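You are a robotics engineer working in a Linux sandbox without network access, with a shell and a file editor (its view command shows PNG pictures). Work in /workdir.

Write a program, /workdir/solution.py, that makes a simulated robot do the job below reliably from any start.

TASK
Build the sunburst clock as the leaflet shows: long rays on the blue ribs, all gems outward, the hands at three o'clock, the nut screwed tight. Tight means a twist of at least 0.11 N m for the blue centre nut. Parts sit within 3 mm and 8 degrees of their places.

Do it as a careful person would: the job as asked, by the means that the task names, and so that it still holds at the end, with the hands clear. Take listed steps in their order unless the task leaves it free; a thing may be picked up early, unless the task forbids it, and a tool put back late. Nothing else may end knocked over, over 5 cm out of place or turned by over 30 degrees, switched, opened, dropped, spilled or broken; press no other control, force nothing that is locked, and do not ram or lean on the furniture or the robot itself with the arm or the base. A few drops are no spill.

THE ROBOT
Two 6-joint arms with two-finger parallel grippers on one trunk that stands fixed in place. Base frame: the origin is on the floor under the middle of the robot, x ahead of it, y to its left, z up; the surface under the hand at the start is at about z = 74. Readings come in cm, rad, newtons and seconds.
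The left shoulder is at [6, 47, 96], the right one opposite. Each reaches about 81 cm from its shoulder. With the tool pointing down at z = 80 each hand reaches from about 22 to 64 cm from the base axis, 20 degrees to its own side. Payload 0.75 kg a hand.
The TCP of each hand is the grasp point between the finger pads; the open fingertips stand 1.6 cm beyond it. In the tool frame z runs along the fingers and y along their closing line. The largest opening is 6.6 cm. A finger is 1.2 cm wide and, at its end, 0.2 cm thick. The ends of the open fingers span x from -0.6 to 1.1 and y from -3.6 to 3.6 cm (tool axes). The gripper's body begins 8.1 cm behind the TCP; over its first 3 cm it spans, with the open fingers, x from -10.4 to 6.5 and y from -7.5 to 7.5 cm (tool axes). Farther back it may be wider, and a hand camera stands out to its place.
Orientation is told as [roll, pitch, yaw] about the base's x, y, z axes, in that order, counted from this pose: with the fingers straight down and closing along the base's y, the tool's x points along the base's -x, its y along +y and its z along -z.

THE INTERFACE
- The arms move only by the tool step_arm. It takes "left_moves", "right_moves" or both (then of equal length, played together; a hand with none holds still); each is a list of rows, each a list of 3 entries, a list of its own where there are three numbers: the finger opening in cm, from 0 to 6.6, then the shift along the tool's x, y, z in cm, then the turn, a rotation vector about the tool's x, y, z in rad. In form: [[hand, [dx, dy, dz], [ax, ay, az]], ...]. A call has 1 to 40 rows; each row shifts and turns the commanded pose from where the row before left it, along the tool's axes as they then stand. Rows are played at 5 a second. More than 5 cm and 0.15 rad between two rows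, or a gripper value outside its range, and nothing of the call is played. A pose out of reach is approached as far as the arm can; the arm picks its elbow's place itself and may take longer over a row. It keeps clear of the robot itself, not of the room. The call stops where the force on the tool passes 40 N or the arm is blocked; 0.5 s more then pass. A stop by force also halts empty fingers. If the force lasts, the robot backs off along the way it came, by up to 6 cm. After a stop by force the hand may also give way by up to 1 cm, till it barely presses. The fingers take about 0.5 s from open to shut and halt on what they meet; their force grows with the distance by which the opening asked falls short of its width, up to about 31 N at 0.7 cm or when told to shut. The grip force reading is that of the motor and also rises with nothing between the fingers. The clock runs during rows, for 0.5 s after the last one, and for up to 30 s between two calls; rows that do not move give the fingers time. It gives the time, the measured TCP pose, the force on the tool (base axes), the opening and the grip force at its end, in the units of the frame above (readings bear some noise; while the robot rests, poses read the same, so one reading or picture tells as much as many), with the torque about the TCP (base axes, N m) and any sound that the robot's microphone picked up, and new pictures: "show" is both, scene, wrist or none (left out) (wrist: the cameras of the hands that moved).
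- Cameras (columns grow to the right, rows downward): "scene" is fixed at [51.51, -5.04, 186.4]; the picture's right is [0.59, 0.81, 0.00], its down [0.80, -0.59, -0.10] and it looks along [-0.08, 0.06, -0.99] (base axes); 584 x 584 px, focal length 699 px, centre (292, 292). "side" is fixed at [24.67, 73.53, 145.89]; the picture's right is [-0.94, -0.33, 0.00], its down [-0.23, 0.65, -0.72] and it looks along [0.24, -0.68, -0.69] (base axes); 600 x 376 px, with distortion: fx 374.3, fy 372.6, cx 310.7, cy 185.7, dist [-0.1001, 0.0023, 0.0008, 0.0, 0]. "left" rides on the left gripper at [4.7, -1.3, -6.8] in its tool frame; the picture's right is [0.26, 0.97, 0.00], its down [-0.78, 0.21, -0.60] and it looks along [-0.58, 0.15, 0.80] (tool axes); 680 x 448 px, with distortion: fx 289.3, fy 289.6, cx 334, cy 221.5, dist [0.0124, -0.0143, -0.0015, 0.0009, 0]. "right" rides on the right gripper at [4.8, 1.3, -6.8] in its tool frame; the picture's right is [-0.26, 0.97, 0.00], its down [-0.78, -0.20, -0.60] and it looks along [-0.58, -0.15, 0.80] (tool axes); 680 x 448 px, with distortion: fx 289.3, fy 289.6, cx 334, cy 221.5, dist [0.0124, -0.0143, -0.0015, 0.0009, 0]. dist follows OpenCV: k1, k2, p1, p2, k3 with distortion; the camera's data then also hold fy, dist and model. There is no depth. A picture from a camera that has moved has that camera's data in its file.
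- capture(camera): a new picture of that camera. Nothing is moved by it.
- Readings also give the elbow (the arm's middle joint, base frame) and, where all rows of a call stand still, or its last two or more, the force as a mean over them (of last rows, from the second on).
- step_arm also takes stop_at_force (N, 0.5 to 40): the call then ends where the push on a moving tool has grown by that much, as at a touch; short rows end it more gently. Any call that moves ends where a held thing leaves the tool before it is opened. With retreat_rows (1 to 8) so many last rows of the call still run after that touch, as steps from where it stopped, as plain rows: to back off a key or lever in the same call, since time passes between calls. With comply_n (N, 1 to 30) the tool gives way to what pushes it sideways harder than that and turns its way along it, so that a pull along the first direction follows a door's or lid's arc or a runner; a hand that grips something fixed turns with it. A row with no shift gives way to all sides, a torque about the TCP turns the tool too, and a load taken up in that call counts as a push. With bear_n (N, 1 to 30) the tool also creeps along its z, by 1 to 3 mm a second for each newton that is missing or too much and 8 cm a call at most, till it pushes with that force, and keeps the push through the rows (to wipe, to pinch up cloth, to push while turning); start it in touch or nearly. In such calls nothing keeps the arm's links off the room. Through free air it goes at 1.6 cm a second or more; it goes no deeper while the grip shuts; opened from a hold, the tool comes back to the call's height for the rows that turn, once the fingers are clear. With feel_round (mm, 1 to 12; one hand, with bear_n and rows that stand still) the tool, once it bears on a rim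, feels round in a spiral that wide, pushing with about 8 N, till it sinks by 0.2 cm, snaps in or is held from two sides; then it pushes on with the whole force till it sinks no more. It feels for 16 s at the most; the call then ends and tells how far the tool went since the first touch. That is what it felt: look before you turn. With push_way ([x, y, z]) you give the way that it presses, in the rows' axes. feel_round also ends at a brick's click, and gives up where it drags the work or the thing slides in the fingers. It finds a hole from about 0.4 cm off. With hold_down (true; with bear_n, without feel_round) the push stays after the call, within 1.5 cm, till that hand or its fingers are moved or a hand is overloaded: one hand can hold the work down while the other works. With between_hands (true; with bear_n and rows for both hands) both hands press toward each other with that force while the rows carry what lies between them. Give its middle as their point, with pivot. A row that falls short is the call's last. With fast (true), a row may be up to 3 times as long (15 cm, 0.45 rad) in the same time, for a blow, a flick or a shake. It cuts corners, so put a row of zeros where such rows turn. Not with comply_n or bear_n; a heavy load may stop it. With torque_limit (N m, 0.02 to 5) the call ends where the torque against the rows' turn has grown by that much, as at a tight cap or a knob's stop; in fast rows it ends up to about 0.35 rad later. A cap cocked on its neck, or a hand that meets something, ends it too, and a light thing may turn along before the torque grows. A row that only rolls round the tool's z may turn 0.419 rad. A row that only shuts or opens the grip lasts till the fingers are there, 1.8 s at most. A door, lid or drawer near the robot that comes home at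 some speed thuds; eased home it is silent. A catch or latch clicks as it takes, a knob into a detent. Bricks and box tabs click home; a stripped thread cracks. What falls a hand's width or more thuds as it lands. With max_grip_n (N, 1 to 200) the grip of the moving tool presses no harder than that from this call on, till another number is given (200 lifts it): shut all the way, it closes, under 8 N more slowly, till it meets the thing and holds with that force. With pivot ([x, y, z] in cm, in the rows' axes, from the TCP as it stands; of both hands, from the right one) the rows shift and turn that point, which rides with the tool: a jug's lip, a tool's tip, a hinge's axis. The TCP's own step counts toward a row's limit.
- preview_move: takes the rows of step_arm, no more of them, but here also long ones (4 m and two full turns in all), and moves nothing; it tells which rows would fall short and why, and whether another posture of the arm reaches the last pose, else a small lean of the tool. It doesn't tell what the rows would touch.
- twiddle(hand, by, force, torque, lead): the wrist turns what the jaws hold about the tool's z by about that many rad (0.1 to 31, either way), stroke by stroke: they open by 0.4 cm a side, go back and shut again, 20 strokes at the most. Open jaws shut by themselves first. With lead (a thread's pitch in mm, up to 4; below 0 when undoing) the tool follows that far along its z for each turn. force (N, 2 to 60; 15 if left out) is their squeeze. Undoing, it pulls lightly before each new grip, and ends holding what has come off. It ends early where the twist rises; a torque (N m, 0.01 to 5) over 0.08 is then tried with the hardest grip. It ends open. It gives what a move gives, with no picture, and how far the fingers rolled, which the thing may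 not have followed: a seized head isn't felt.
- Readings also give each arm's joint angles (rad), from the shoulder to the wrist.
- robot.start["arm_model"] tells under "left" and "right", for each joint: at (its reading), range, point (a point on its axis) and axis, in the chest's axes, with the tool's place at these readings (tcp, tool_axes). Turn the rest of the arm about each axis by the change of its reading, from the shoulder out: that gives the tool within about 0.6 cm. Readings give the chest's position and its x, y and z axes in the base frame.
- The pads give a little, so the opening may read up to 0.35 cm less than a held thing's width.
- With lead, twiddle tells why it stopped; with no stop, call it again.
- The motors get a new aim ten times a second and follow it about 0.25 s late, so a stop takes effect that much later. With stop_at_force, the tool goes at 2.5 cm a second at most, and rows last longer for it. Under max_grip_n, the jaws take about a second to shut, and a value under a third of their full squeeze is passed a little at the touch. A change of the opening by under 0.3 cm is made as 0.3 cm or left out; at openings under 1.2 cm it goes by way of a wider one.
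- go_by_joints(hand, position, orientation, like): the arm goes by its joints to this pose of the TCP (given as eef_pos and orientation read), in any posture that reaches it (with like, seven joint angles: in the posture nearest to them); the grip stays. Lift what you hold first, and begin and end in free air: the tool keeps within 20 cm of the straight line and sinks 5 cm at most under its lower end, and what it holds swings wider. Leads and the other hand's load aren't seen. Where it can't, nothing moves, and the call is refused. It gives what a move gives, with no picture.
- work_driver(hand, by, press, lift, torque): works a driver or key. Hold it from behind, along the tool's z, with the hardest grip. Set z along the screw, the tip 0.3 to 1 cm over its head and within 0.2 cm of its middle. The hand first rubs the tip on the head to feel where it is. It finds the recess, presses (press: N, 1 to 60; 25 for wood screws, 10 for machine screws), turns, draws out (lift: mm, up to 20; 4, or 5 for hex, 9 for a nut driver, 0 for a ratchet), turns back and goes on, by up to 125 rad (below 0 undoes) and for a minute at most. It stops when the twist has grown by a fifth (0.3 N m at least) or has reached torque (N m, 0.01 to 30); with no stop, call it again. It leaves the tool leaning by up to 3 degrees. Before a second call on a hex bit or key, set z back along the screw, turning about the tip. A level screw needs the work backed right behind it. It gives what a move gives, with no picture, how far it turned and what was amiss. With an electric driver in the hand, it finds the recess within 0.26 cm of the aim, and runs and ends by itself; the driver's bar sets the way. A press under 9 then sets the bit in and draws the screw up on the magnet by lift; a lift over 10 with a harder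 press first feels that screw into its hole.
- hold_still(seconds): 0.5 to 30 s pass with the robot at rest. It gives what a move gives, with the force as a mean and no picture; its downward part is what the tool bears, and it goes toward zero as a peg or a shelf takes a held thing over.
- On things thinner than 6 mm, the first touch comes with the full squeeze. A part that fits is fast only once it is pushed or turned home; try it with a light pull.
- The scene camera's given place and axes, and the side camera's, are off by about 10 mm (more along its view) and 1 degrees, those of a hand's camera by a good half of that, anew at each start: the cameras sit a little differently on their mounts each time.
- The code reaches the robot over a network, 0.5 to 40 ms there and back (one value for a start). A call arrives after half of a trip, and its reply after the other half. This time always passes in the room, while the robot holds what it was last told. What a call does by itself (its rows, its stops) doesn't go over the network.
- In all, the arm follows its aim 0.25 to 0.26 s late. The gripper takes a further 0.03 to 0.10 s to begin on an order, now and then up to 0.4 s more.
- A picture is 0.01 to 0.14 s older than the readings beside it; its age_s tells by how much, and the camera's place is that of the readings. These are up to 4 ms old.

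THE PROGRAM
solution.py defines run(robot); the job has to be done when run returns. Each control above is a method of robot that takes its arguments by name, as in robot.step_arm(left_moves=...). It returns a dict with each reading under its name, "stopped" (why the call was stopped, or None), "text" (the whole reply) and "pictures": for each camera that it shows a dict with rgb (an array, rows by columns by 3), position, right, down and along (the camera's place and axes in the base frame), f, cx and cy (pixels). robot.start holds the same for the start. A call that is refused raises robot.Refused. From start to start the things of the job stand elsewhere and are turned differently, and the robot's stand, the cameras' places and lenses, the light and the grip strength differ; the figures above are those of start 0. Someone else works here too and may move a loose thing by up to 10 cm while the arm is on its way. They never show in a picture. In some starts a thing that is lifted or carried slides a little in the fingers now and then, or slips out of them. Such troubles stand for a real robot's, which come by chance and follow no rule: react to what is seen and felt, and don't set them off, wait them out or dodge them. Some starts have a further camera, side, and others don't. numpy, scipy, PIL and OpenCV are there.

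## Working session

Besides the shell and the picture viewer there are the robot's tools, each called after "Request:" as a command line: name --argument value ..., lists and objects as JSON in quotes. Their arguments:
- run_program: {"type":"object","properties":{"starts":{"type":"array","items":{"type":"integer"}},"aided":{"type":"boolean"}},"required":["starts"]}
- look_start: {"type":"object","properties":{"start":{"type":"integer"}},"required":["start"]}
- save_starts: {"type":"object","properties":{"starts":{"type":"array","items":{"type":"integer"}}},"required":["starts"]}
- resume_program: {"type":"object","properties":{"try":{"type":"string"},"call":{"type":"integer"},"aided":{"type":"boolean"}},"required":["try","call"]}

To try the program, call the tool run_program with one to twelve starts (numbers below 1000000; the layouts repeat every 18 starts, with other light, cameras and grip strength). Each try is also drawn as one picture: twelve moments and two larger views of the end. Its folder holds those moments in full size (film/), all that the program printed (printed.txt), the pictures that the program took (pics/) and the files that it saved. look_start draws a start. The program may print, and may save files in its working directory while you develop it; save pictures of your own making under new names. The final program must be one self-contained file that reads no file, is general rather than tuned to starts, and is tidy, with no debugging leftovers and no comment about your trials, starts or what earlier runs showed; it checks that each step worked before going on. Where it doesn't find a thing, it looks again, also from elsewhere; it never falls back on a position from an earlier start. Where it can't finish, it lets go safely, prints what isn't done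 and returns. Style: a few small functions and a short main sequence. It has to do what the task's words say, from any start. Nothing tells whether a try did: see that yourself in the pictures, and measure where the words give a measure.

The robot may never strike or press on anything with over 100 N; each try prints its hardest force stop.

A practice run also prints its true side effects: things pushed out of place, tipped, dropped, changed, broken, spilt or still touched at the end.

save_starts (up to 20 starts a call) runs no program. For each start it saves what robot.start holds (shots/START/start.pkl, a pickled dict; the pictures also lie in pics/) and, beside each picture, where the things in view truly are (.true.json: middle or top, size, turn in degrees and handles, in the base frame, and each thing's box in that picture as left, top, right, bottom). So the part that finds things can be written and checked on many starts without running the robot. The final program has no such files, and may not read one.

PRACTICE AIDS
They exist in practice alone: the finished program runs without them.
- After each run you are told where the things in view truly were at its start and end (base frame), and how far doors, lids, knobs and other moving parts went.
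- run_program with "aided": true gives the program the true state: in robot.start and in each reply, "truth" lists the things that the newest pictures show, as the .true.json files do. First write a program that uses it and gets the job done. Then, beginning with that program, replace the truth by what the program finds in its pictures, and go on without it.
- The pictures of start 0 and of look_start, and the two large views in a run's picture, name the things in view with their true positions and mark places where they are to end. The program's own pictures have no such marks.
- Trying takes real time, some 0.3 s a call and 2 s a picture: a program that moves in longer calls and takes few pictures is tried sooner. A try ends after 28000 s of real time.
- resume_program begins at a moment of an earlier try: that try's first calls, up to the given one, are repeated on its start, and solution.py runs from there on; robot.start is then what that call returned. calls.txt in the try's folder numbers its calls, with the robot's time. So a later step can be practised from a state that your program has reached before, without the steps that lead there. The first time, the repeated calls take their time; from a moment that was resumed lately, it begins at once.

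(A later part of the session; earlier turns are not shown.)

```bash
cd /workdir; sed -n 331,800p src/d_job.py
```

```text
                self.travel(arm, tool, margin=3)
                shots[arm].append((arm.joints, arm.picture()))
        self.bench.clock = calibrate(self.arms, guess, shots)
        self.scene_shift = self.bench.clock @ inv(seen.pose)
        view.place = self.scene_shift @ view.place
        self.bench.find_parts([view])

    def survey(self, closely=False):
        """Finds the loose parts anew with the scene camera, and if asked with the hands' cameras too."""
        views = [self.scene()]
        for y in (-42, -26, -10, 6, 22, 38) * closely:
            views.append(self.look_from(self.arms[y < 0], self.bench.clock @ pose(-8, y + 2, 17) @ turn(y=-0.45) @ DOWN))
        self.bench.find_parts(views)
        self.pending = None

    def inspect(self, parts):
        """Measures built parts from three sides. Returns their fits."""
        arm = self.active or self.arms[0]
        views = [self.look_from(arm, tool) for tool in clock_views(arm, self.bench.clock)[::3]]
        return list(self.bench.measure_built(parts, views))

    def recheck(self, parts):
        """Counts built parts as loose again unless they prove to be home. Tells whether all do."""
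        bench = self.bench
        faulty = [(part, found.pose) for part, found in zip(parts, self.inspect(parts))
                  if found.support < 0.35 or (abs(twist(inv(bench.clock @ part.pose) @ found.pose)) > PLAY).any()]
        for part, at in faulty:
            bench.reject(part, at)
            self.pending = None
        return not faulty

    def use(self, arm):
        """Only one arm is over the table at a time."""
        if self.active not in (None, arm):
            self.travel(self.active, self.active.home)
        self.active = arm

    def travel(self, arm, tool, margin=2.0, drop=0.0, opening=None):
        """Goes up, across and down to a tool pose, no higher than it takes to clear everything."""
        self.use(arm)
        points = np.vstack([gripper_points(max(arm.opening, opening or 0)), *([corners(self.held.shapes)] if self.held else [])])
        level = max(arm.aimed[2, 3], tool[2, 3] + drop)
        ends = np.array([raised(m, level - m[2, 3]) for m in (arm.aimed, tool)])
        path = arm.forward(arm.line(*arm.inverse(ends), 0.7))
        up, over = raised(ends, max(self.bench.terrain(margin=1.5).depth(path, points).max() + margin, 0))
        stops = [up] * 2 * (apart(up, arm.aimed) > 0.3).item() + [over] * 2 * (apart(over, tool) > 0.3).item()
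        arm.move(*stops, tool, opening=opening, wait=2)
        if apart(arm.tool, arm.aimed) > 1.5:
            arm.rebase()

    def look_from(self, arm, tool):
        """The view from a tool pose, or from the nearest one at which the arm stands steady."""
        self.travel(arm, arm.forward(arm.inverse(tool, STEADY)), margin=2.5, opening=OPEN)
        return arm.look()

    def look_aslant(self, part):
        """The view of a part from the handier of its two sides, and the number of that side."""
        tools = levelled(part.pose, part.pose[2, 3]) @ FLIPS @ turn(z=np.pi / 2) @ turn(y=-0.25) @ DOWN @ pose(4.5, 0, -14)
        costs = np.array([arm.strain(tools, 0) for arm in self.arms])
        i, side = np.unravel_index(costs.argmin(), costs.shape)
        return self.look_from(self.arms[i], tools[side]), side

    def find(self, part, seat):
        """Looks at a part from above, or else from the side, till it is well in the picture. Returns that view."""
        bench = self.bench
        for _ in range(3):
            way, supposed = route(self.arms, bench, part, seat), replace(part)
            above = part.pose @ way.tool
            above[:3, 3] = part.pose[:3, 3] - above[:3, :3] @ (-2.3, -3 * np.sign(way.arm.mount[1, 3]), 9.5)
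            view = bench.blank(self.look_from(way.arm, above))
            if not bench.locate(part, view):
                view = bench.blank(self.look_aslant(part)[0])
                if not bench.locate(part, view):
                    raise bench.doubt(part)
            if part.kind is not supposed.kind.upright:
                bench.doubt(supposed)
            elif apart(part.pose, supposed.pose) < 1.8:
                break
        if part.kind in RAYS and gem_showing(view, part.kind, part.pose) < GEM_SEEN:
            self.find_top(part, view)
        return view

    def find_top(self, part, first_view):
        """Looks at a fallen ray from one side to learn which way its top faces: a gem shows at one end only."""
        ray, part.kind = part.kind, FALLEN[part.kind]
        view, side = self.look_aslant(part)
        if not self.bench.locate(part, first_view, view):
            raise self.bench.doubt(part)
        plain, gem = sorted(gem_showing(view, ray, at) for at in part.pose @ FLIPS[side] @ turn(x=np.pi / 2) @ FLIPS)
        part.pose = part.pose @ FLIPS[side if gem - plain / 2 > GEM_SEEN else 1 - side]

    def pick(self, part, seat):
        """Looks at a part twice and grips it. Returns its route, or None if it is not to be carried now."""
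        bench, wanted = self.bench, part.kind.upright
        view = self.find(part, seat)
        if part.kind.upright is not wanted or (
                bench.accept(part, slack=2.5) and (part.kind is NUT or self.recheck([part]))):
            return None
        way = route(self.arms, bench, part, seat)
        if way.cost > IMPOSSIBLE:
            raise bench.doubt(part)
        arm = way.arm
        self.travel(arm, raised(part.pose @ way.tool, HOVER), drop=2.5, opening=part.kind.width + 1.4)
        if not bench.locate(part, view, arm.look()):
            raise bench.doubt(part)
        if (side := bench.way_out(part)) and not feel_down(arm, part.pose @ way.grip):
            draw_out(arm, part, side)
            self.pending = part, seat
            return None
        arm.take(part.pose @ way.tool)
        bench.loose.remove(part)
        self.held = Part(part.kind, inv(way.grip))
        self.held.pose[[0, 2], 3] = (inv(arm.tool) @ part.pose)[[0, 2], 3]
        self.check_grip()
        return way

    def check_grip(self):
        if abs(self.active.width - self.held.kind.width) > 0.4:
            raise Mishap(f"the {self.held.kind.name} is not in the hand")

    def look_at_held(self):
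        """Measures the held part, which may have slid, and the clock. Returns the part's pose in the hand."""
        self.check_grip()
        view, pad = self.active.look(), self.active.tool @ PAD
        shapes = placed(self.held.shapes, inv(PAD))
        still = fit([view], shapes, pad, (0.25, 0.06, 0.15, 0.015, 0.05, 0.03), 8)
        slid = fit([view], shapes, pad, (0.8, 0.06, 0.5, 0.015, 0.2, 0.03), 40)
        found = slid if slid.score > 1.15 * still.score + 10 else still
        if found.support < 0.3 or apart(found.pose, pad) > 0.8:
            raise Mishap(f"the {self.held.kind.name} has slid too far in the hand")
        self.bench.follow_clock(view.hide(shapes, found.pose))
        return inv(self.active.tool) @ found.pose @ inv(PAD) @ self.held.pose

    def seat(self, seat):
        """Lowers the held part onto its seat. Returns the height left, or None if it will not go on."""
        arm, kind, in_hand = self.active, self.held.kind, self.held.pose

        def tool():
            tools = rolled(kind, self.bench.clock @ seat) @ inv(in_hand)
            return tools[(arm.strain(tools, HOVER) + 20 * np.abs(kind.rolls)).argmin()]

        for _ in range(3):
            self.travel(arm, raised(tool(), kind.entry + HOVER), margin=1.2, drop=2.0)
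            in_hand = self.look_at_held()
            if norm(arm.wrist(tool())) > REACH:
                break
            height = lower(arm, tool(), kind.entry)
            if height < max(kind.entry - 0.6, SEATED):
                return height
        return None

    def put_down(self, spot=None):
        """Lays the held part on a spot of the mat, or else on the handiest free one."""
        arm, kind, grip = self.active, self.held.kind, inv(self.held.pose)
        if spot is None:
            spots = self.bench.free_spots(self.held)
            costs = hold_costs([arm], spots @ grip, HOVER, self.bench.terrain(), gripper_points(kind.width + 1.3))[0]
            spot = spots[(costs + 0.05 * apart(spots, arm.tool)).argmin()]
        self.travel(arm, raised(spot @ grip, HOVER), drop=2.5)
        for height in (0.7, -0.1):
            arm.glide(raised(spot @ grip, height))
        part = self.let_go()
        part.kind, part.pose = kind.upright, levelled(spot, self.bench.clock[2, 3] + MAT - kind.upright.bottom)
        return part

    def let_go(self):
        """Opens the hand and draws it back. Returns the part, which now counts as loose."""
        arm, part = self.active, replace(self.held, pose=self.active.tool @ self.held.pose)
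        self.held = None
        self.bench.loose.append(part)
        arm.grip(part.kind.width + 1.0)
        back = pose(*-1.5 * arm.tool[:2, 2] * (part.kind is not part.kind.upright)) @ arm.aimed
        arm.move(back, raised(back, 5), step=2.5, wait=2)
        return part

    def fit_next(self, kind):
        """Brings one part of a kind to its seat, or a step nearer to it."""
        parts = [part for part in self.bench.loose if part.kind.upright is kind]
        if not parts:
            raise Mishap(f"no {kind.name} is to be seen")
        part, seat = self.pending or choose(self.arms, self.bench, parts, self.active)
        self.pending = None
        way = self.pick(part, seat)
        if way is None:
            return
        direct = way.spot is None and not (kind is DIAL and self.bench.on_clock(part))   # the rays get a look first
        turns = stroke(way.arm, self.bench.clock @ seat, way.grip) if kind is NUT and direct else [np.eye(4)]
        height = self.seat(seat @ turns[0]) if direct else None
        if height is None:
            self.pending = self.put_down(way.spot), seat
            return
        if kind is NUT:
            with suppress(Mishap):
                screw(way.arm, self.bench.clock @ seat, turns)
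        part = self.let_go()
        found = fit([way.arm.look()], kind.shapes, self.bench.clock @ seat, (0.3, 0.3, 0.15, 0.03, 0.08, 0.08), 10)
        part.pose = found.pose
        if height > SEATED or found.support < 0.4 or not self.bench.accept(part, slack=1.5):
            self.pending = part, seat

    @property
    def nut(self):
        return raised(self.bench.clock @ NUT.seats[0], -THREAD / 2)

    def turn_nut(self, arm, grip, turns):
        """Looks at the nut, grips it for a stroke and lets go. Tells whether it came tight."""
        self.travel(arm, raised(self.nut @ turns[0] @ grip, HOVER + THREAD), margin=0.5, opening=NUT.width + 1.2)
        view = arm.look()
        self.bench.follow_clock(view)
        found = fit([view], NUT.shapes, self.nut, (0.15, 0.15, 0.4, 0.02, 0.02, 0.3), 10)
        if found.support < 0.3:
            self.bench.built.pop()
            raise Mishap("the nut has come off the post")
        arm.take(self.nut @ turns[0] @ grip)
        tight = screw(arm, self.nut, turns)
        arm.grip(NUT.width + 1.2)
        if tight and found.pose[2, 3] > self.nut[2, 3]:
            raise Mishap("the nut jams high on its thread")
        return tight

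    def drag(self):
        """The angle by which the nut has taken the hands along, clockwise."""
        hands = [part for part in self.bench.built if part.kind in (HOUR, MINUTE)]
        return max(-twist(inv(self.bench.clock @ part.pose) @ found.pose)[5]
                   for part, found in zip(hands, self.inspect(hands)))

    def tighten(self):
        """Screws the nut down till two strokes running find it tight. That takes the hands along in their
        play; easing the nut by a few degrees brings them back, and leaves it about twice as tight as asked."""
        arms = sorted(self.arms, key=lambda arm: arm is not self.active)
        arm, grip = max(product(arms, grips(NUT)[0][:7]), key=lambda choice: len(stroke(choice[0], self.nut, choice[1])))
        turns = stroke(arm, self.nut, grip)
        if any(all(self.turn_nut(arm, grip, turns) for _ in range(2)) for _ in range(200 // len(turns))):
            drag = self.drag()
            for _ in range(3):
                if drag > ASKEW:
                    self.turn_nut(arm, grip, turns[1::-1])
                    drag = self.drag()
            self.tight = drag < 1.5 * ASKEW

    def free_hand(self):
        """Gets the active hand empty and clear, whatever it was doing."""
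        arm = self.active
        if self.held and abs(arm.width - self.held.kind.width) < 0.4:
            self.put_down()
        elif arm:
            self.held = None
            arm.grip(min(arm.width + 1, OPEN))
            arm.move(raised(arm.tool, 4), step=2.5)

    def next_step(self, doubtful):
        """The rays are rechecked when in doubt and before the dial goes on, unless it lies over them."""
        bench = self.bench
        covered = DIAL not in bench.missing() or any(p.kind is DIAL and bench.on_clock(p) for p in bench.loose)
        if bench.built and not covered and (doubtful or bench.missing()[0] is DIAL):
            self.recheck(bench.built[:])
        self.fit_next(bench.missing()[0]) if bench.missing() else self.tighten()

    def steps_left(self):
        return [f"fit the {kind.name}" for kind in self.bench.missing()] + ["tighten the nut"] * (not self.tight)

    def build(self):
        """Does one step after another, looking round anew after each mishap."""
        fewest, vain_rounds, upset = len(self.steps_left()), 0, False
        while self.steps_left():
            try:
                if upset:
                    self.free_hand()
                    self.survey(closely=vain_rounds % 4 == 3)
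                upset = False
                self.next_step(doubtful=vain_rounds % 4 == 3)
            except Mishap:
                upset = True
            left = len(self.steps_left())
            vain_rounds, fewest = (vain_rounds + 1) * (left >= fewest), min(left, fewest)
            if vain_rounds > 10:
                raise Stuck("a step fails again and again")

    def withdraw(self):
        """Lets go of whatever is held and takes the hands clear."""
        for _ in range(3):
            with suppress(Mishap, self.robot.Refused):
                self.free_hand()
                return self.use(None)


def run(robot):
    job = Job(robot)
    try:
        job.start()
        job.build()
    except (Stuck, Mishap, robot.Refused) as reason:
        print(f"Stopped because {reason}. Not done:", ", ".join(job.steps_left()))
    job.withdraw()
```

```bash
cd /workdir; cat src/z_shim.py; cat dev/sim.py; cat dev/ed.py; cat dev/st.py; cat /tmp/x1.py; cat /tmp/tk.py; ls runs | tail -20
```

```text
# ---- development shim
import pickle as _pk, time as _tm, sys as _sys, traceback as _tb
np.set_printoptions(precision=2, suppress=True, linewidth=200)
class _Log:
    def __init__(s, robot):
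        s.robot, s.start, s.Refused = robot, robot.start, robot.Refused
        s.f = open('log.pkl', 'wb'); s.n = 0; s.put('start', {}, robot.start)
    def put(s, name, kw, r):
        s.last = r if 'time' in r else getattr(s, 'last', dict(time=0)); r = dict(r); pics = {}
        for c, p in (r.get('pictures') or {}).items():
            p['n'] = (s.n, c); p = dict(p); p['png'] = cv2.imencode('.png', p.pop('rgb')[:, :, ::-1])[1].tobytes(); pics[c] = p
        r['pictures'] = pics
        _pk.dump(dict(n=s.n, call=name, kw=kw, reply=r, wall=_tm.time()), s.f); s.f.flush(); s.n += 1
        if name != 'start':
            extra = [l for l in r.get('text', '').split('\n') if l and not l.startswith(('left_', 'right_', 'chest', 'time', 'left joints', 'right joints')) and 'pics/' not in l]
            if r.get('stopped') or (extra and name != 'capture'): _say('!!', name, r.get('stopped'), extra)
    def __getattr__(s, name):
        def call(**kw):
            r = getattr(s.robot, name)(**kw); s.put(name, kw, r); return r
        return call
_L = None
def _say(*a): print(f'[{_L.n - 1} {_L.last["time"]:.0f}s]', *a, file=_T, flush=True)
def _rec(**k): _pk.dump(dict(n=_L.n - 1, **k), _F); _F.flush()
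def _tw(m): t = twist(m); return np.r_[t[:3], np.degrees(t[3:])]
def _wrap(owner, name, after=None, before=None):
    old = getattr(owner, name)
    def new(*a, **k):
        if before: before(*a, **k)
        r = old(*a, **k)
        if after: after(r, *a, **k)
        return r
    setattr(owner, name, new)
def _kname(k): return k.name + ('' if k.upright is k else '~')
def _kindname(shapes):
    for k in [*ORDER, *FALLEN.values()]:
        if k.shapes is shapes: return _kname(k)
    return 'clock' if len(shapes) >= len(CLOCK) else 'gem' if len(shapes) == 1 and len(shapes[0][0]) == 24 else 'held'
def _state(job):
    K = [*ORDER, *FALLEN.values()]; P = lambda p: p and (K.index(p.kind), p.pose)
    return dict(clock=job.bench.clock, arms=[(a.offsets, a.mount, a.aim, a.lead, a.opening) for a in job.arms], active=job.active and job.active.side, shift=job.scene_shift,
             loose=[P(p) for p in job.bench.loose], built=[P(p) for p in job.bench.built], held=P(job.held))
def _restore(robot, run, n):
    f = open(f'/workdir/runs/{run}/fits.pkl', 'rb'); start = _pk.load(open(f'/workdir/runs/{run}/log.pkl', 'rb'))['reply']
    while True:
        st = _pk.load(f)
        if st['what'] == 'state' and st['n'] == n: break
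    now, robot.start = robot.start, start; job = Job(robot); robot.start = now
    K = [*ORDER, *FALLEN.values()]; P = lambda p: p and Part(K[p[0]], p[1])
    job.bench = Bench(st['clock']); job.scene_shift = st['shift']; job.bench.loose = [P(p) for p in st['loose']]; job.held = P(st['held'])
    job.bench.built = [Part(K[k], min(K[k].seats, key=lambda s: norm(s - m))) for k, m in st['built']]
    for a, v in zip(job.arms, st['arms']):
        a.offsets, a.mount, a.aim, a.lead, a.opening = v; a.read(now)
        if a.side == st['active']: job.active = a
    return job
def _install():
    me = type('M', (), {'__getattr__': lambda s, n: globals()[n], '__setattr__': lambda s, n, v: globals().__setitem__(n, v)})()
    _wrap(View, '__init__', lambda r, v, p, place: v.__dict__.update(n=p.get('n'), hidden=[]))
    _wrap(View, 'hide', lambda r, v, sh, fr: v.hidden.append((sh, fr)))
    def on_fit(r, views, shapes, guess, sigma, reach):
        name = _kindname(shapes); by = _sys._getframe(2).f_code.co_name
        _rec(what='fit', by=by, name=name, shapes=shapes, views=[(v.n, v.place, list(v.hidden)) for v in views], guess=guess, sigma=sigma, reach=reach, pose=r.pose, support=r.support, score=r.score)
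        _say('      fit', by, name, len(views), f'sup {r.support:.2f}/{r.last_support:.2f} sc {r.score:.0f}', 'at', r.pose[:3, 3], 'moved', _tw(inv(guess) @ r.pose))
    _wrap(me, 'fit', on_fit)
    _wrap(me, 'adjust', lambda r, arms, *a: _say('adjust', _tw(r), *[(np.degrees(x.offsets), x.mount[:3, 3]) for x in arms]))
    _wrap(Bench, 'find_parts', lambda r, b, v: (_say('parts', len(b.built), 'built', ' '.join(f'{p.kind.name}({p.pose[0,3]:.1f},{p.pose[1,3]:.1f},{np.degrees(np.arctan2(p.pose[1,0],p.pose[0,0])):.0f})' for p in b.loose))))
    _wrap(Bench, 'locate', lambda r, b, p, *v: _say('   located' if r else '   NOT LOCATED', _kname(p.kind), _tw(p.pose), 'tilt %.0f' % np.degrees(np.arccos(min(p.pose[2, 2], 1)))))
    _wrap(Bench, 'accept', lambda r, b, p, slack: r and _say('BUILT', p.kind.name, len(b.built), slack))
    _wrap(Bench, 'reject', lambda r, b, p, at: _say('REJECT', p.kind.name, _tw(inv(b.clock) @ at)))
    _wrap(Job, 'drag', lambda r, job: _say('DRAG %.1f' % np.degrees(r)))
    def on_glide(r, arm, tool, **k):
        e = arm.tool @ inv(tool); _say('      glide', arm.side, tool[:3, 3], 'err mm', 10 * (arm.tool[:3, 3] - tool[:3, 3]), 'deg', _tw(e)[3:], 'lag', 10 * (arm.tool[:3, 3] - arm.aimed[:3, 3]), 'F', arm.reply[arm.side + '_wrist_force'])
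    _wrap(Arm, 'glide', on_glide)
    def on_move(r, arm, *tools, **k):
        fr = _sys._getframe(2)
        if fr.f_code.co_name == 'lower' and 'goal' in fr.f_locals:
            t = fr.f_locals['tool']; _say('      stage', 'goal %.2f' % fr.f_locals['goal'], 'err mm', 10 * (t[:3, :3].T @ (arm.tool - t)[:3, 3])[:2], 'h %.2f' % (arm.tool - t)[2, 3], 'F', arm.reply[arm.side + '_wrist_force'])
        if fr.f_code.co_name == 'screw': _say('      turn', 'j6 %.2f/%.2f' % (arm.joints[5], arm.aim[5]), 'torque %.2f' % arm.torque)
    _wrap(Arm, 'move', on_move)
    _wrap(me, 'lower', lambda r, arm, tool, entry: _say('   lower %.2f' % r, 'span %.1f' % norm(arm.wrist(tool))))
    _wrap(Arm, 'grip', lambda r, arm, o: _say('   grip', o, arm.width, arm.tool[:3, 3]))
    _wrap(me, 'screw', lambda r, arm, axis, turns: _say('   screw', r, len(turns), 'torque %.2f' % arm.torque, 'nut', (inv(axis) @ arm.tool @ pose(0, 0, 1.8))[:3, 3], 'w', arm.width, 'tilt %.0f' % np.degrees(np.arccos(-arm.tool[2, 2]))))
    _wrap(Job, 'tighten', lambda r, job: _say('TIGHT', job.tight), before=lambda job: _rec(what='state', **_state(job)))
    _wrap(Arm, 'rebase', before=lambda arm: _say('   rebase', _tw(inv(arm.tool) @ arm.aimed)))
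    _wrap(me, 'route', lambda r, arms, b, part, seat: _say('route', _kname(part.kind), part.pose[:3, 3], r.arm.side, 'grip', r.grip[:3, 3], 'tilt %.0f' % np.degrees(np.arccos(min(1, -r.grip[2, 2]))), 'to', seat[:2, 3], r.spot if r.spot is None else _tw(r.spot)))
    _wrap(me, 'draw_out', lambda r, arm, ray, d: _say('SLID', d))
    _wrap(me, 'feel_down', lambda r, arm, tool: _say('FEEL', r, (arm.tool - tool)[:3, 3], arm.push))
    _wrap(Job, 'put_down', lambda r, job, *a: _say('PUT DOWN', r.kind.name, r.pose[:3, 3]))
    _wrap(Job, 'fit_next', before=lambda job, kind: (_rec(what='state', **_state(job)), _say('NEXT', kind.name)))
    _wrap(Job, 'seat', before=lambda job, seat: _rec(what='state', **_state(job)))
    for e in (Mishap, Stuck): e.__init__ = lambda s, *a: _say(type(s).__name__.upper(), *a)
_run = run
def run(robot):
    global _L, _T, _F
    _T, _F = open('trace.txt', 'w'), open('fits.pkl', 'wb'); _L = _Log(robot); _install(); t = _tm.process_time()
    try: _run(_L)
    except Exception: _tb.print_exc(file=_T); _T.flush(); raise
    print('cpu', round(_tm.process_time() - t), 'sim', _L.last['time'], 'calls', _L.n)
"""crude kinematic stand-in: python3 sim.py START [event...]"""
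import sys,os,time; sys.path.insert(0,'/workdir/dev')
from t1 import truth,pickle,np,cv2
import runpy,types
G=types.SimpleNamespace(**runpy.run_path('/workdir/src/main.py')); globals().update({k:v for k,v in vars(G).items() if k[0]!='_'})
NAME={'long ray':LONG,'short ray':SHORT,'clock dial':DIAL,'hour hand':HOUR,'minute hand':MINUTE,'blue centre nut':NUT}
class Fake:
    class Refused(Exception): pass
    def __init__(s,n,events):
        s.start=pickle.load(open(f'/workdir/shots/{n}/start.pkl','rb')); s.arms={k:Arm(s,k) for k in ('left','right')}; T=truth(n); s.t=0; s.ev=events; s.screwed=0; s.picks=0
        mh=[t for t in T if t['name']=='minute hand'][0]['centre']; s.clock=pose(mh[0]-.6,mh[1]+37.2,77.1); s.parts=[]; s.rng=np.random.default_rng(n)
        for t in T:
            k=NAME[t['name']]; p=Part(k,pose(*t['centre'][:2],75-k.bottom,0,0,np.radians(t['yaw']+90))@pose({HOUR:-1.25,MINUTE:-2.15}.get(k,0))); s.parts.append(p)
            if t['tilt']==90: p.pose=raised(p.pose,.07-1)@turn(x=np.pi/2)
        for a in s.arms.values(): a.offsets=s.rng.normal(size=6)*OFFSET_SIGMA*.6; a.cmd=a.forward(a.joints); a.cam=a.mount; a.mount=a.mount@pose(s.rng.normal(size=6)*MOUNT_SIGMA*.6); a.held=None
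    def reply(s,stopped=None):
        r=dict(time=s.t,stopped=stopped,text='',pictures={})
        for k,a in s.arms.items():
            m=a.forward(a.joints); r[k+'_eef_pos']=m[:3,3].tolist(); r[k+'_orientation']=Rotation.from_matrix((m@DOWN)[:3,:3]).as_euler('xyz').tolist(); r[k+'_opening']=a.width; r[k+'_wrist_force']=[0,0,0]; r[k+'_ft_torque']=[0,0,.3*(s.screwed>39)]
        return r
    def drop(s,p):
        for seat in p.kind.seats:
            e=twist(inv(s.clock@seat)@p.pose)
            if norm(e[:2])<(.9 if p.kind is NUT else .25) and abs(e[2])<1 and (abs(e[5])<.1 or p.kind is NUT): p.pose=s.clock@seat@pose(0,0,-min(s.screwed,39)/78*(p.kind is NUT),0,0,e[5]*(p.kind is NUT)); return
        k=round(np.arctan2(p.pose[2,1],p.pose[2,2])/(np.pi/2)); z=78.1 if norm(p.pose[:2,3]-s.clock[:2,3])<10 else 75
        p.pose=pose(*p.pose[:2,3],z-p.kind.bottom+.07*(k%2),0,0,np.arctan2(p.pose[1,0],p.pose[0,0]))@turn(x=k*np.pi/2)
    def step_arm(s,left_moves=None,right_moves=None,**kw):
        for k,rows in (('left',left_moves),('right',right_moves)):
            a=s.arms[k]
            for o,d,w in rows or []:
                assert norm(d)<=5 and (norm(w)<=.15 or norm(w[:2])==0 and abs(w[2])<=.419) and 0<=o<=6.6 and len(rows)<=40,(o,d,w)
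                a.cmd=a.cmd@pose(*d,*w); q=a.inverse(a.cmd,99); assert norm(a.wrist(a.cmd))<60.55 and abs(q[5])<3.05 and abs(q[5]-a.joints[5])<1,(a.wrist(a.cmd),q); s.t+=.2
                if norm(d)+norm(w)>0: q=a.inverse(a.cmd@pose(s.rng.normal(size=6)*([.04]*3+[.002]*3)),99); a.joints=np.clip(a.joints,q+1e-3*np.array([-3,-6,-9,-1,0,-3]),q+1e-3*np.array([3,27,-4,5,12,3]))
                if a.held:
                    p,h=a.held; old=p.pose; p.pose=a.tool@h
                    if p.kind is NUT and apart(p.pose,raised(s.clock,5))<1.3:
                        s.screwed-=twist(inv(old)@p.pose)[5]
                    if o>p.kind.width: a.held=None; s.drop(p)
                    elif f'slip{s.picks}' in s.ev and p.pose[2,3]>79.5: s.ev.remove(f'slip{s.picks}'); a.held=None; s.drop(p); a.width=0; return s.reply('left the tool')
                    elif f'slide{s.picks}' in s.ev and p.pose[2,3]>79: s.ev.remove(f'slide{s.picks}'); a.held=(p,pose(.5,0,.2,0,.15)@h)
                elif o<a.width:
                    for p in s.parts:
                        h=inv(a.tool)@p.pose
                        if o<p.kind.width<a.width and abs(h[1,3])<.7 and abs(h[0,3])<3 and abs(h[2,3]-1.3)<2:
                            h[1,3]=0; a.held=(p,h); s.picks+=1
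                            if p.kind in (LONG,SHORT):
                                R=h[:3,:3]; j=abs(R[1]).argmax(); y=np.array([0,np.sign(R[1,j]),0]); h[:3,:3]=Rotation.align_vectors([y],[R[:,j]])[0].as_matrix()@R
                a.width=a.held[0].kind.width-.1 if a.held else o
        s.t+=.5; return s.reply()
    def twiddle(s,hand,**kw):
        a=s.arms[hand]
        if a.held: s.drop(a.held[0]); a.held=None
        a.width=3.2; return {**s.reply(),'text':'the twist rose'}
    def capture(s,camera):
        p=dict(s.start['pictures'][camera]); p.pop('dist',0); p['fy']=p['f']; im=np.zeros_like(p['rgb'])+np.uint8([215,165,100]); a=s.arms.get(camera); place=camera_place(p)
        if a:
            place=a.tool@a.mount; m=a.forward(a.joints)@a.cam; p.update(position=m[:3,3],right=m[:3,0],down=m[:3,1],along=m[:3,2])
            if f'move{s.picks}' in s.ev:
                s.ev.remove(f'move{s.picks}'); q=min(s.parts,key=lambda q:norm(q.pose[:3,3]-a.tool[:3,3])); q.pose=pose(-3,4)@q.pose
        v=View(p,place); big=cv2.resize(im,None,fx=2,fy=2)
        def paint(pts,fr,c):
            w=apply(fr,pts); w=w[apply(inv(place),w)[:,2]>.5]
            if len(w)>2: fill(big,v.project(w)*2+.5,c)
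        paint(box(np.linspace(-16,16,9),np.linspace(-43,43,19),[-2.1]),s.clock,(170,80,85))
        for pts,c in CLOCK: paint(pts,s.clock,{GREY:(55,55,58),BRIGHT:(235,235,235),BLUE:(60,120,230),None:(120,90,20)}[c])
        for q in sorted(s.parts,key=lambda q:q.pose[2,3]):
            sh=q.kind.shapes
            if q.pose[2,2]<.3 and q.kind in (LONG,SHORT):
                top=apply(inv(q.pose),place[None,:3,3])[0,2]>.6; side=sh[0][0][apply(q.pose,sh[0][0])[:,2]>q.pose[2,3]]; sh=[sh[0],(side,PALE),*sh[1:]] if top else [sh[-1],sh[0],(side,PALE)]
            for pts,c in sh: paint(pts,q.pose,{GLOSSY_BLACK:(30,30,30),MIRROR:(120,110,100),ANY:(10,10,10),GREY:(190,160,160),PALE:(240,240,240),DARK:(30,30,30),BLUE:(30,100,220),PINK:(240,50,140),None:(170,120,120)}[c])
        if a:
            for pts,c in finger_shapes(a.width): paint(pts,a.tool,(35,32,32))
        p['rgb']=np.clip(cv2.resize(big,None,fx=.5,fy=.5,interpolation=cv2.INTER_AREA)+s.rng.normal(size=im.shape)*3,0,255).astype(np.uint8)
        return dict(text='',stopped=None,pictures={camera:p})
if __name__=='__main__':
    os.makedirs(f'/tmp/sim{sys.argv[1]}',exist_ok=True); os.chdir(f'/tmp/sim{sys.argv[1]}'); f=Fake(int(sys.argv[1]),sys.argv[2:])
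    try: runpy.run_path('/workdir/solution.py')['run'](f)
    finally: print('seated',sum(any(norm((p.pose-f.clock@t)[:3,3])<.01 for t in p.kind.seats) for p in f.parts),'picks',f.picks,'screwed',f.screwed)
class Ed:
    def __init__(s,p): s.p='/workdir/src/'+p; s.t=open(s.p).read()
    def rep(s,a,b):
        assert s.t.count(a)==1,(s.t.count(a),a); s.t=s.t.replace(a,b)
    def between(s,a,b,new):
        assert s.t.count(a)==1,(s.t.count(a),a); i=s.t.index(a); j=s.t.index(b,i) if b else len(s.t); s.t=s.t[:i]+new+s.t[j:]
    def __enter__(s): return s
    def __exit__(s,e,*a):
        if not e: open(s.p,'w').write(s.t)
import sys,time,types; sys.path.insert(0,'/workdir/dev')
import base
exec(open('/workdir/src/main.py').read()); exec(open('/workdir/src/z_shim.py').read())
def restore(run,n):
    log=base.load('/workdir/runs/'+run); now=[l['reply'] for l in log[:n+1] if 'left_eef_pos' in l['reply']][-1]
    return _restore(types.SimpleNamespace(start=now),run,n)
def _build(job):
    b=job.bench
    P=[p for p in b.loose if b.way_out(p)]
    _say('WAYS',[(p.kind.name,p.pose[:2,3],b.way_out(p)) for p in P])
    for p in P[:2]:
        job.pending=p,min(b.free_seats(p.kind),key=lambda s:apart(b.clock@s,p.pose))
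        for _ in range(3):
            if job.pending: job.fit_next(p.kind.upright)
    job.active.look()
Job.build=_build
import sys,re; sys.path.insert(0,'/workdir/dev')
from st import *
import pickle
D=pickle.load(open('/workdir/runs/020_start0/probe.pkl','rb')); job=restore('027_start67',46); arm=job.arms[1]; arm.offsets=np.zeros(6)
S=[]
for far,k,t in D:
    m=re.search(r'\(row (\d+): ([^;]*); short by ([\d.]+)',t)
    if m and int(m[1])<=k: continue
    lim=far[0,3]-(int(m[1])-k)+float(m[3]) if m else 17
    S.append((far,lim,m[2] if m else 'ok'))
xs=np.arange(48,16.9,-.25)
def ev(T,show=False):
    ter=Terrain(pose(43,0,60),T); out=[]
    for far,lim,why in S:
        tools=np.tile(far,(len(xs),1,1)); tools[:,0,3]=xs
        c=arm.strain(tools,0)-20*(1+far[2,2]); 
        bad=(15*np.maximum(ter.depth(tools,gripper_points(2.6)),0)+c>10)&(xs<40)
        pred=xs[bad].max() if bad.any() else 17
        out.append((pred-lim,far[1,3],far[2,3],np.degrees(np.arccos(-far[2,2])),lim,'body' in why))
    out=np.array(out); return out
def ring(r,z): return [rings((r,z),x=6)+(0,y,0) for y in (-47,47)]
if __name__=='__main__':
  o=ev(TRUNK); sel=(o[:,1]<-33)&(o[:,3]<25)&(o[:,2]<82); print(o[sel][np.argsort(o[sel][:,1])])
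  for name,T in dict(now=TRUNK,none=[],box=TRUNK[:1],**{f'r{r} x{x} z{z}':[box((0,x),(-80,80),[z])]+ring(r,94) for r in (9,10,11) for x,z in ((21,85),(21,84),(19,85),(21,83))}).items():
    o=ev(T); m=o[:,5]>0; sel=(o[:,1]<-33)&(o[:,2]<80)
    print(name,'missed',(o[m,0]<-.3).sum(),'of',m.sum(),'worst %.1f'%o[m,0].min(),'slack',np.quantile(o[m,0],(.25,.5,.75)).round(1),'near shoulder',np.quantile(o[m&sel,0],(0,.25,.5,.75)).round(1))
023_start37
023_start39
023_start43
023_start49
023_start50
023_start51
024_start49
024_start51
025_start49
026_start49
026_start51
026_start67
027_start49
027_start67
028_start40
028_start41
028_start44
028_start57
028_start67
028_start69
```

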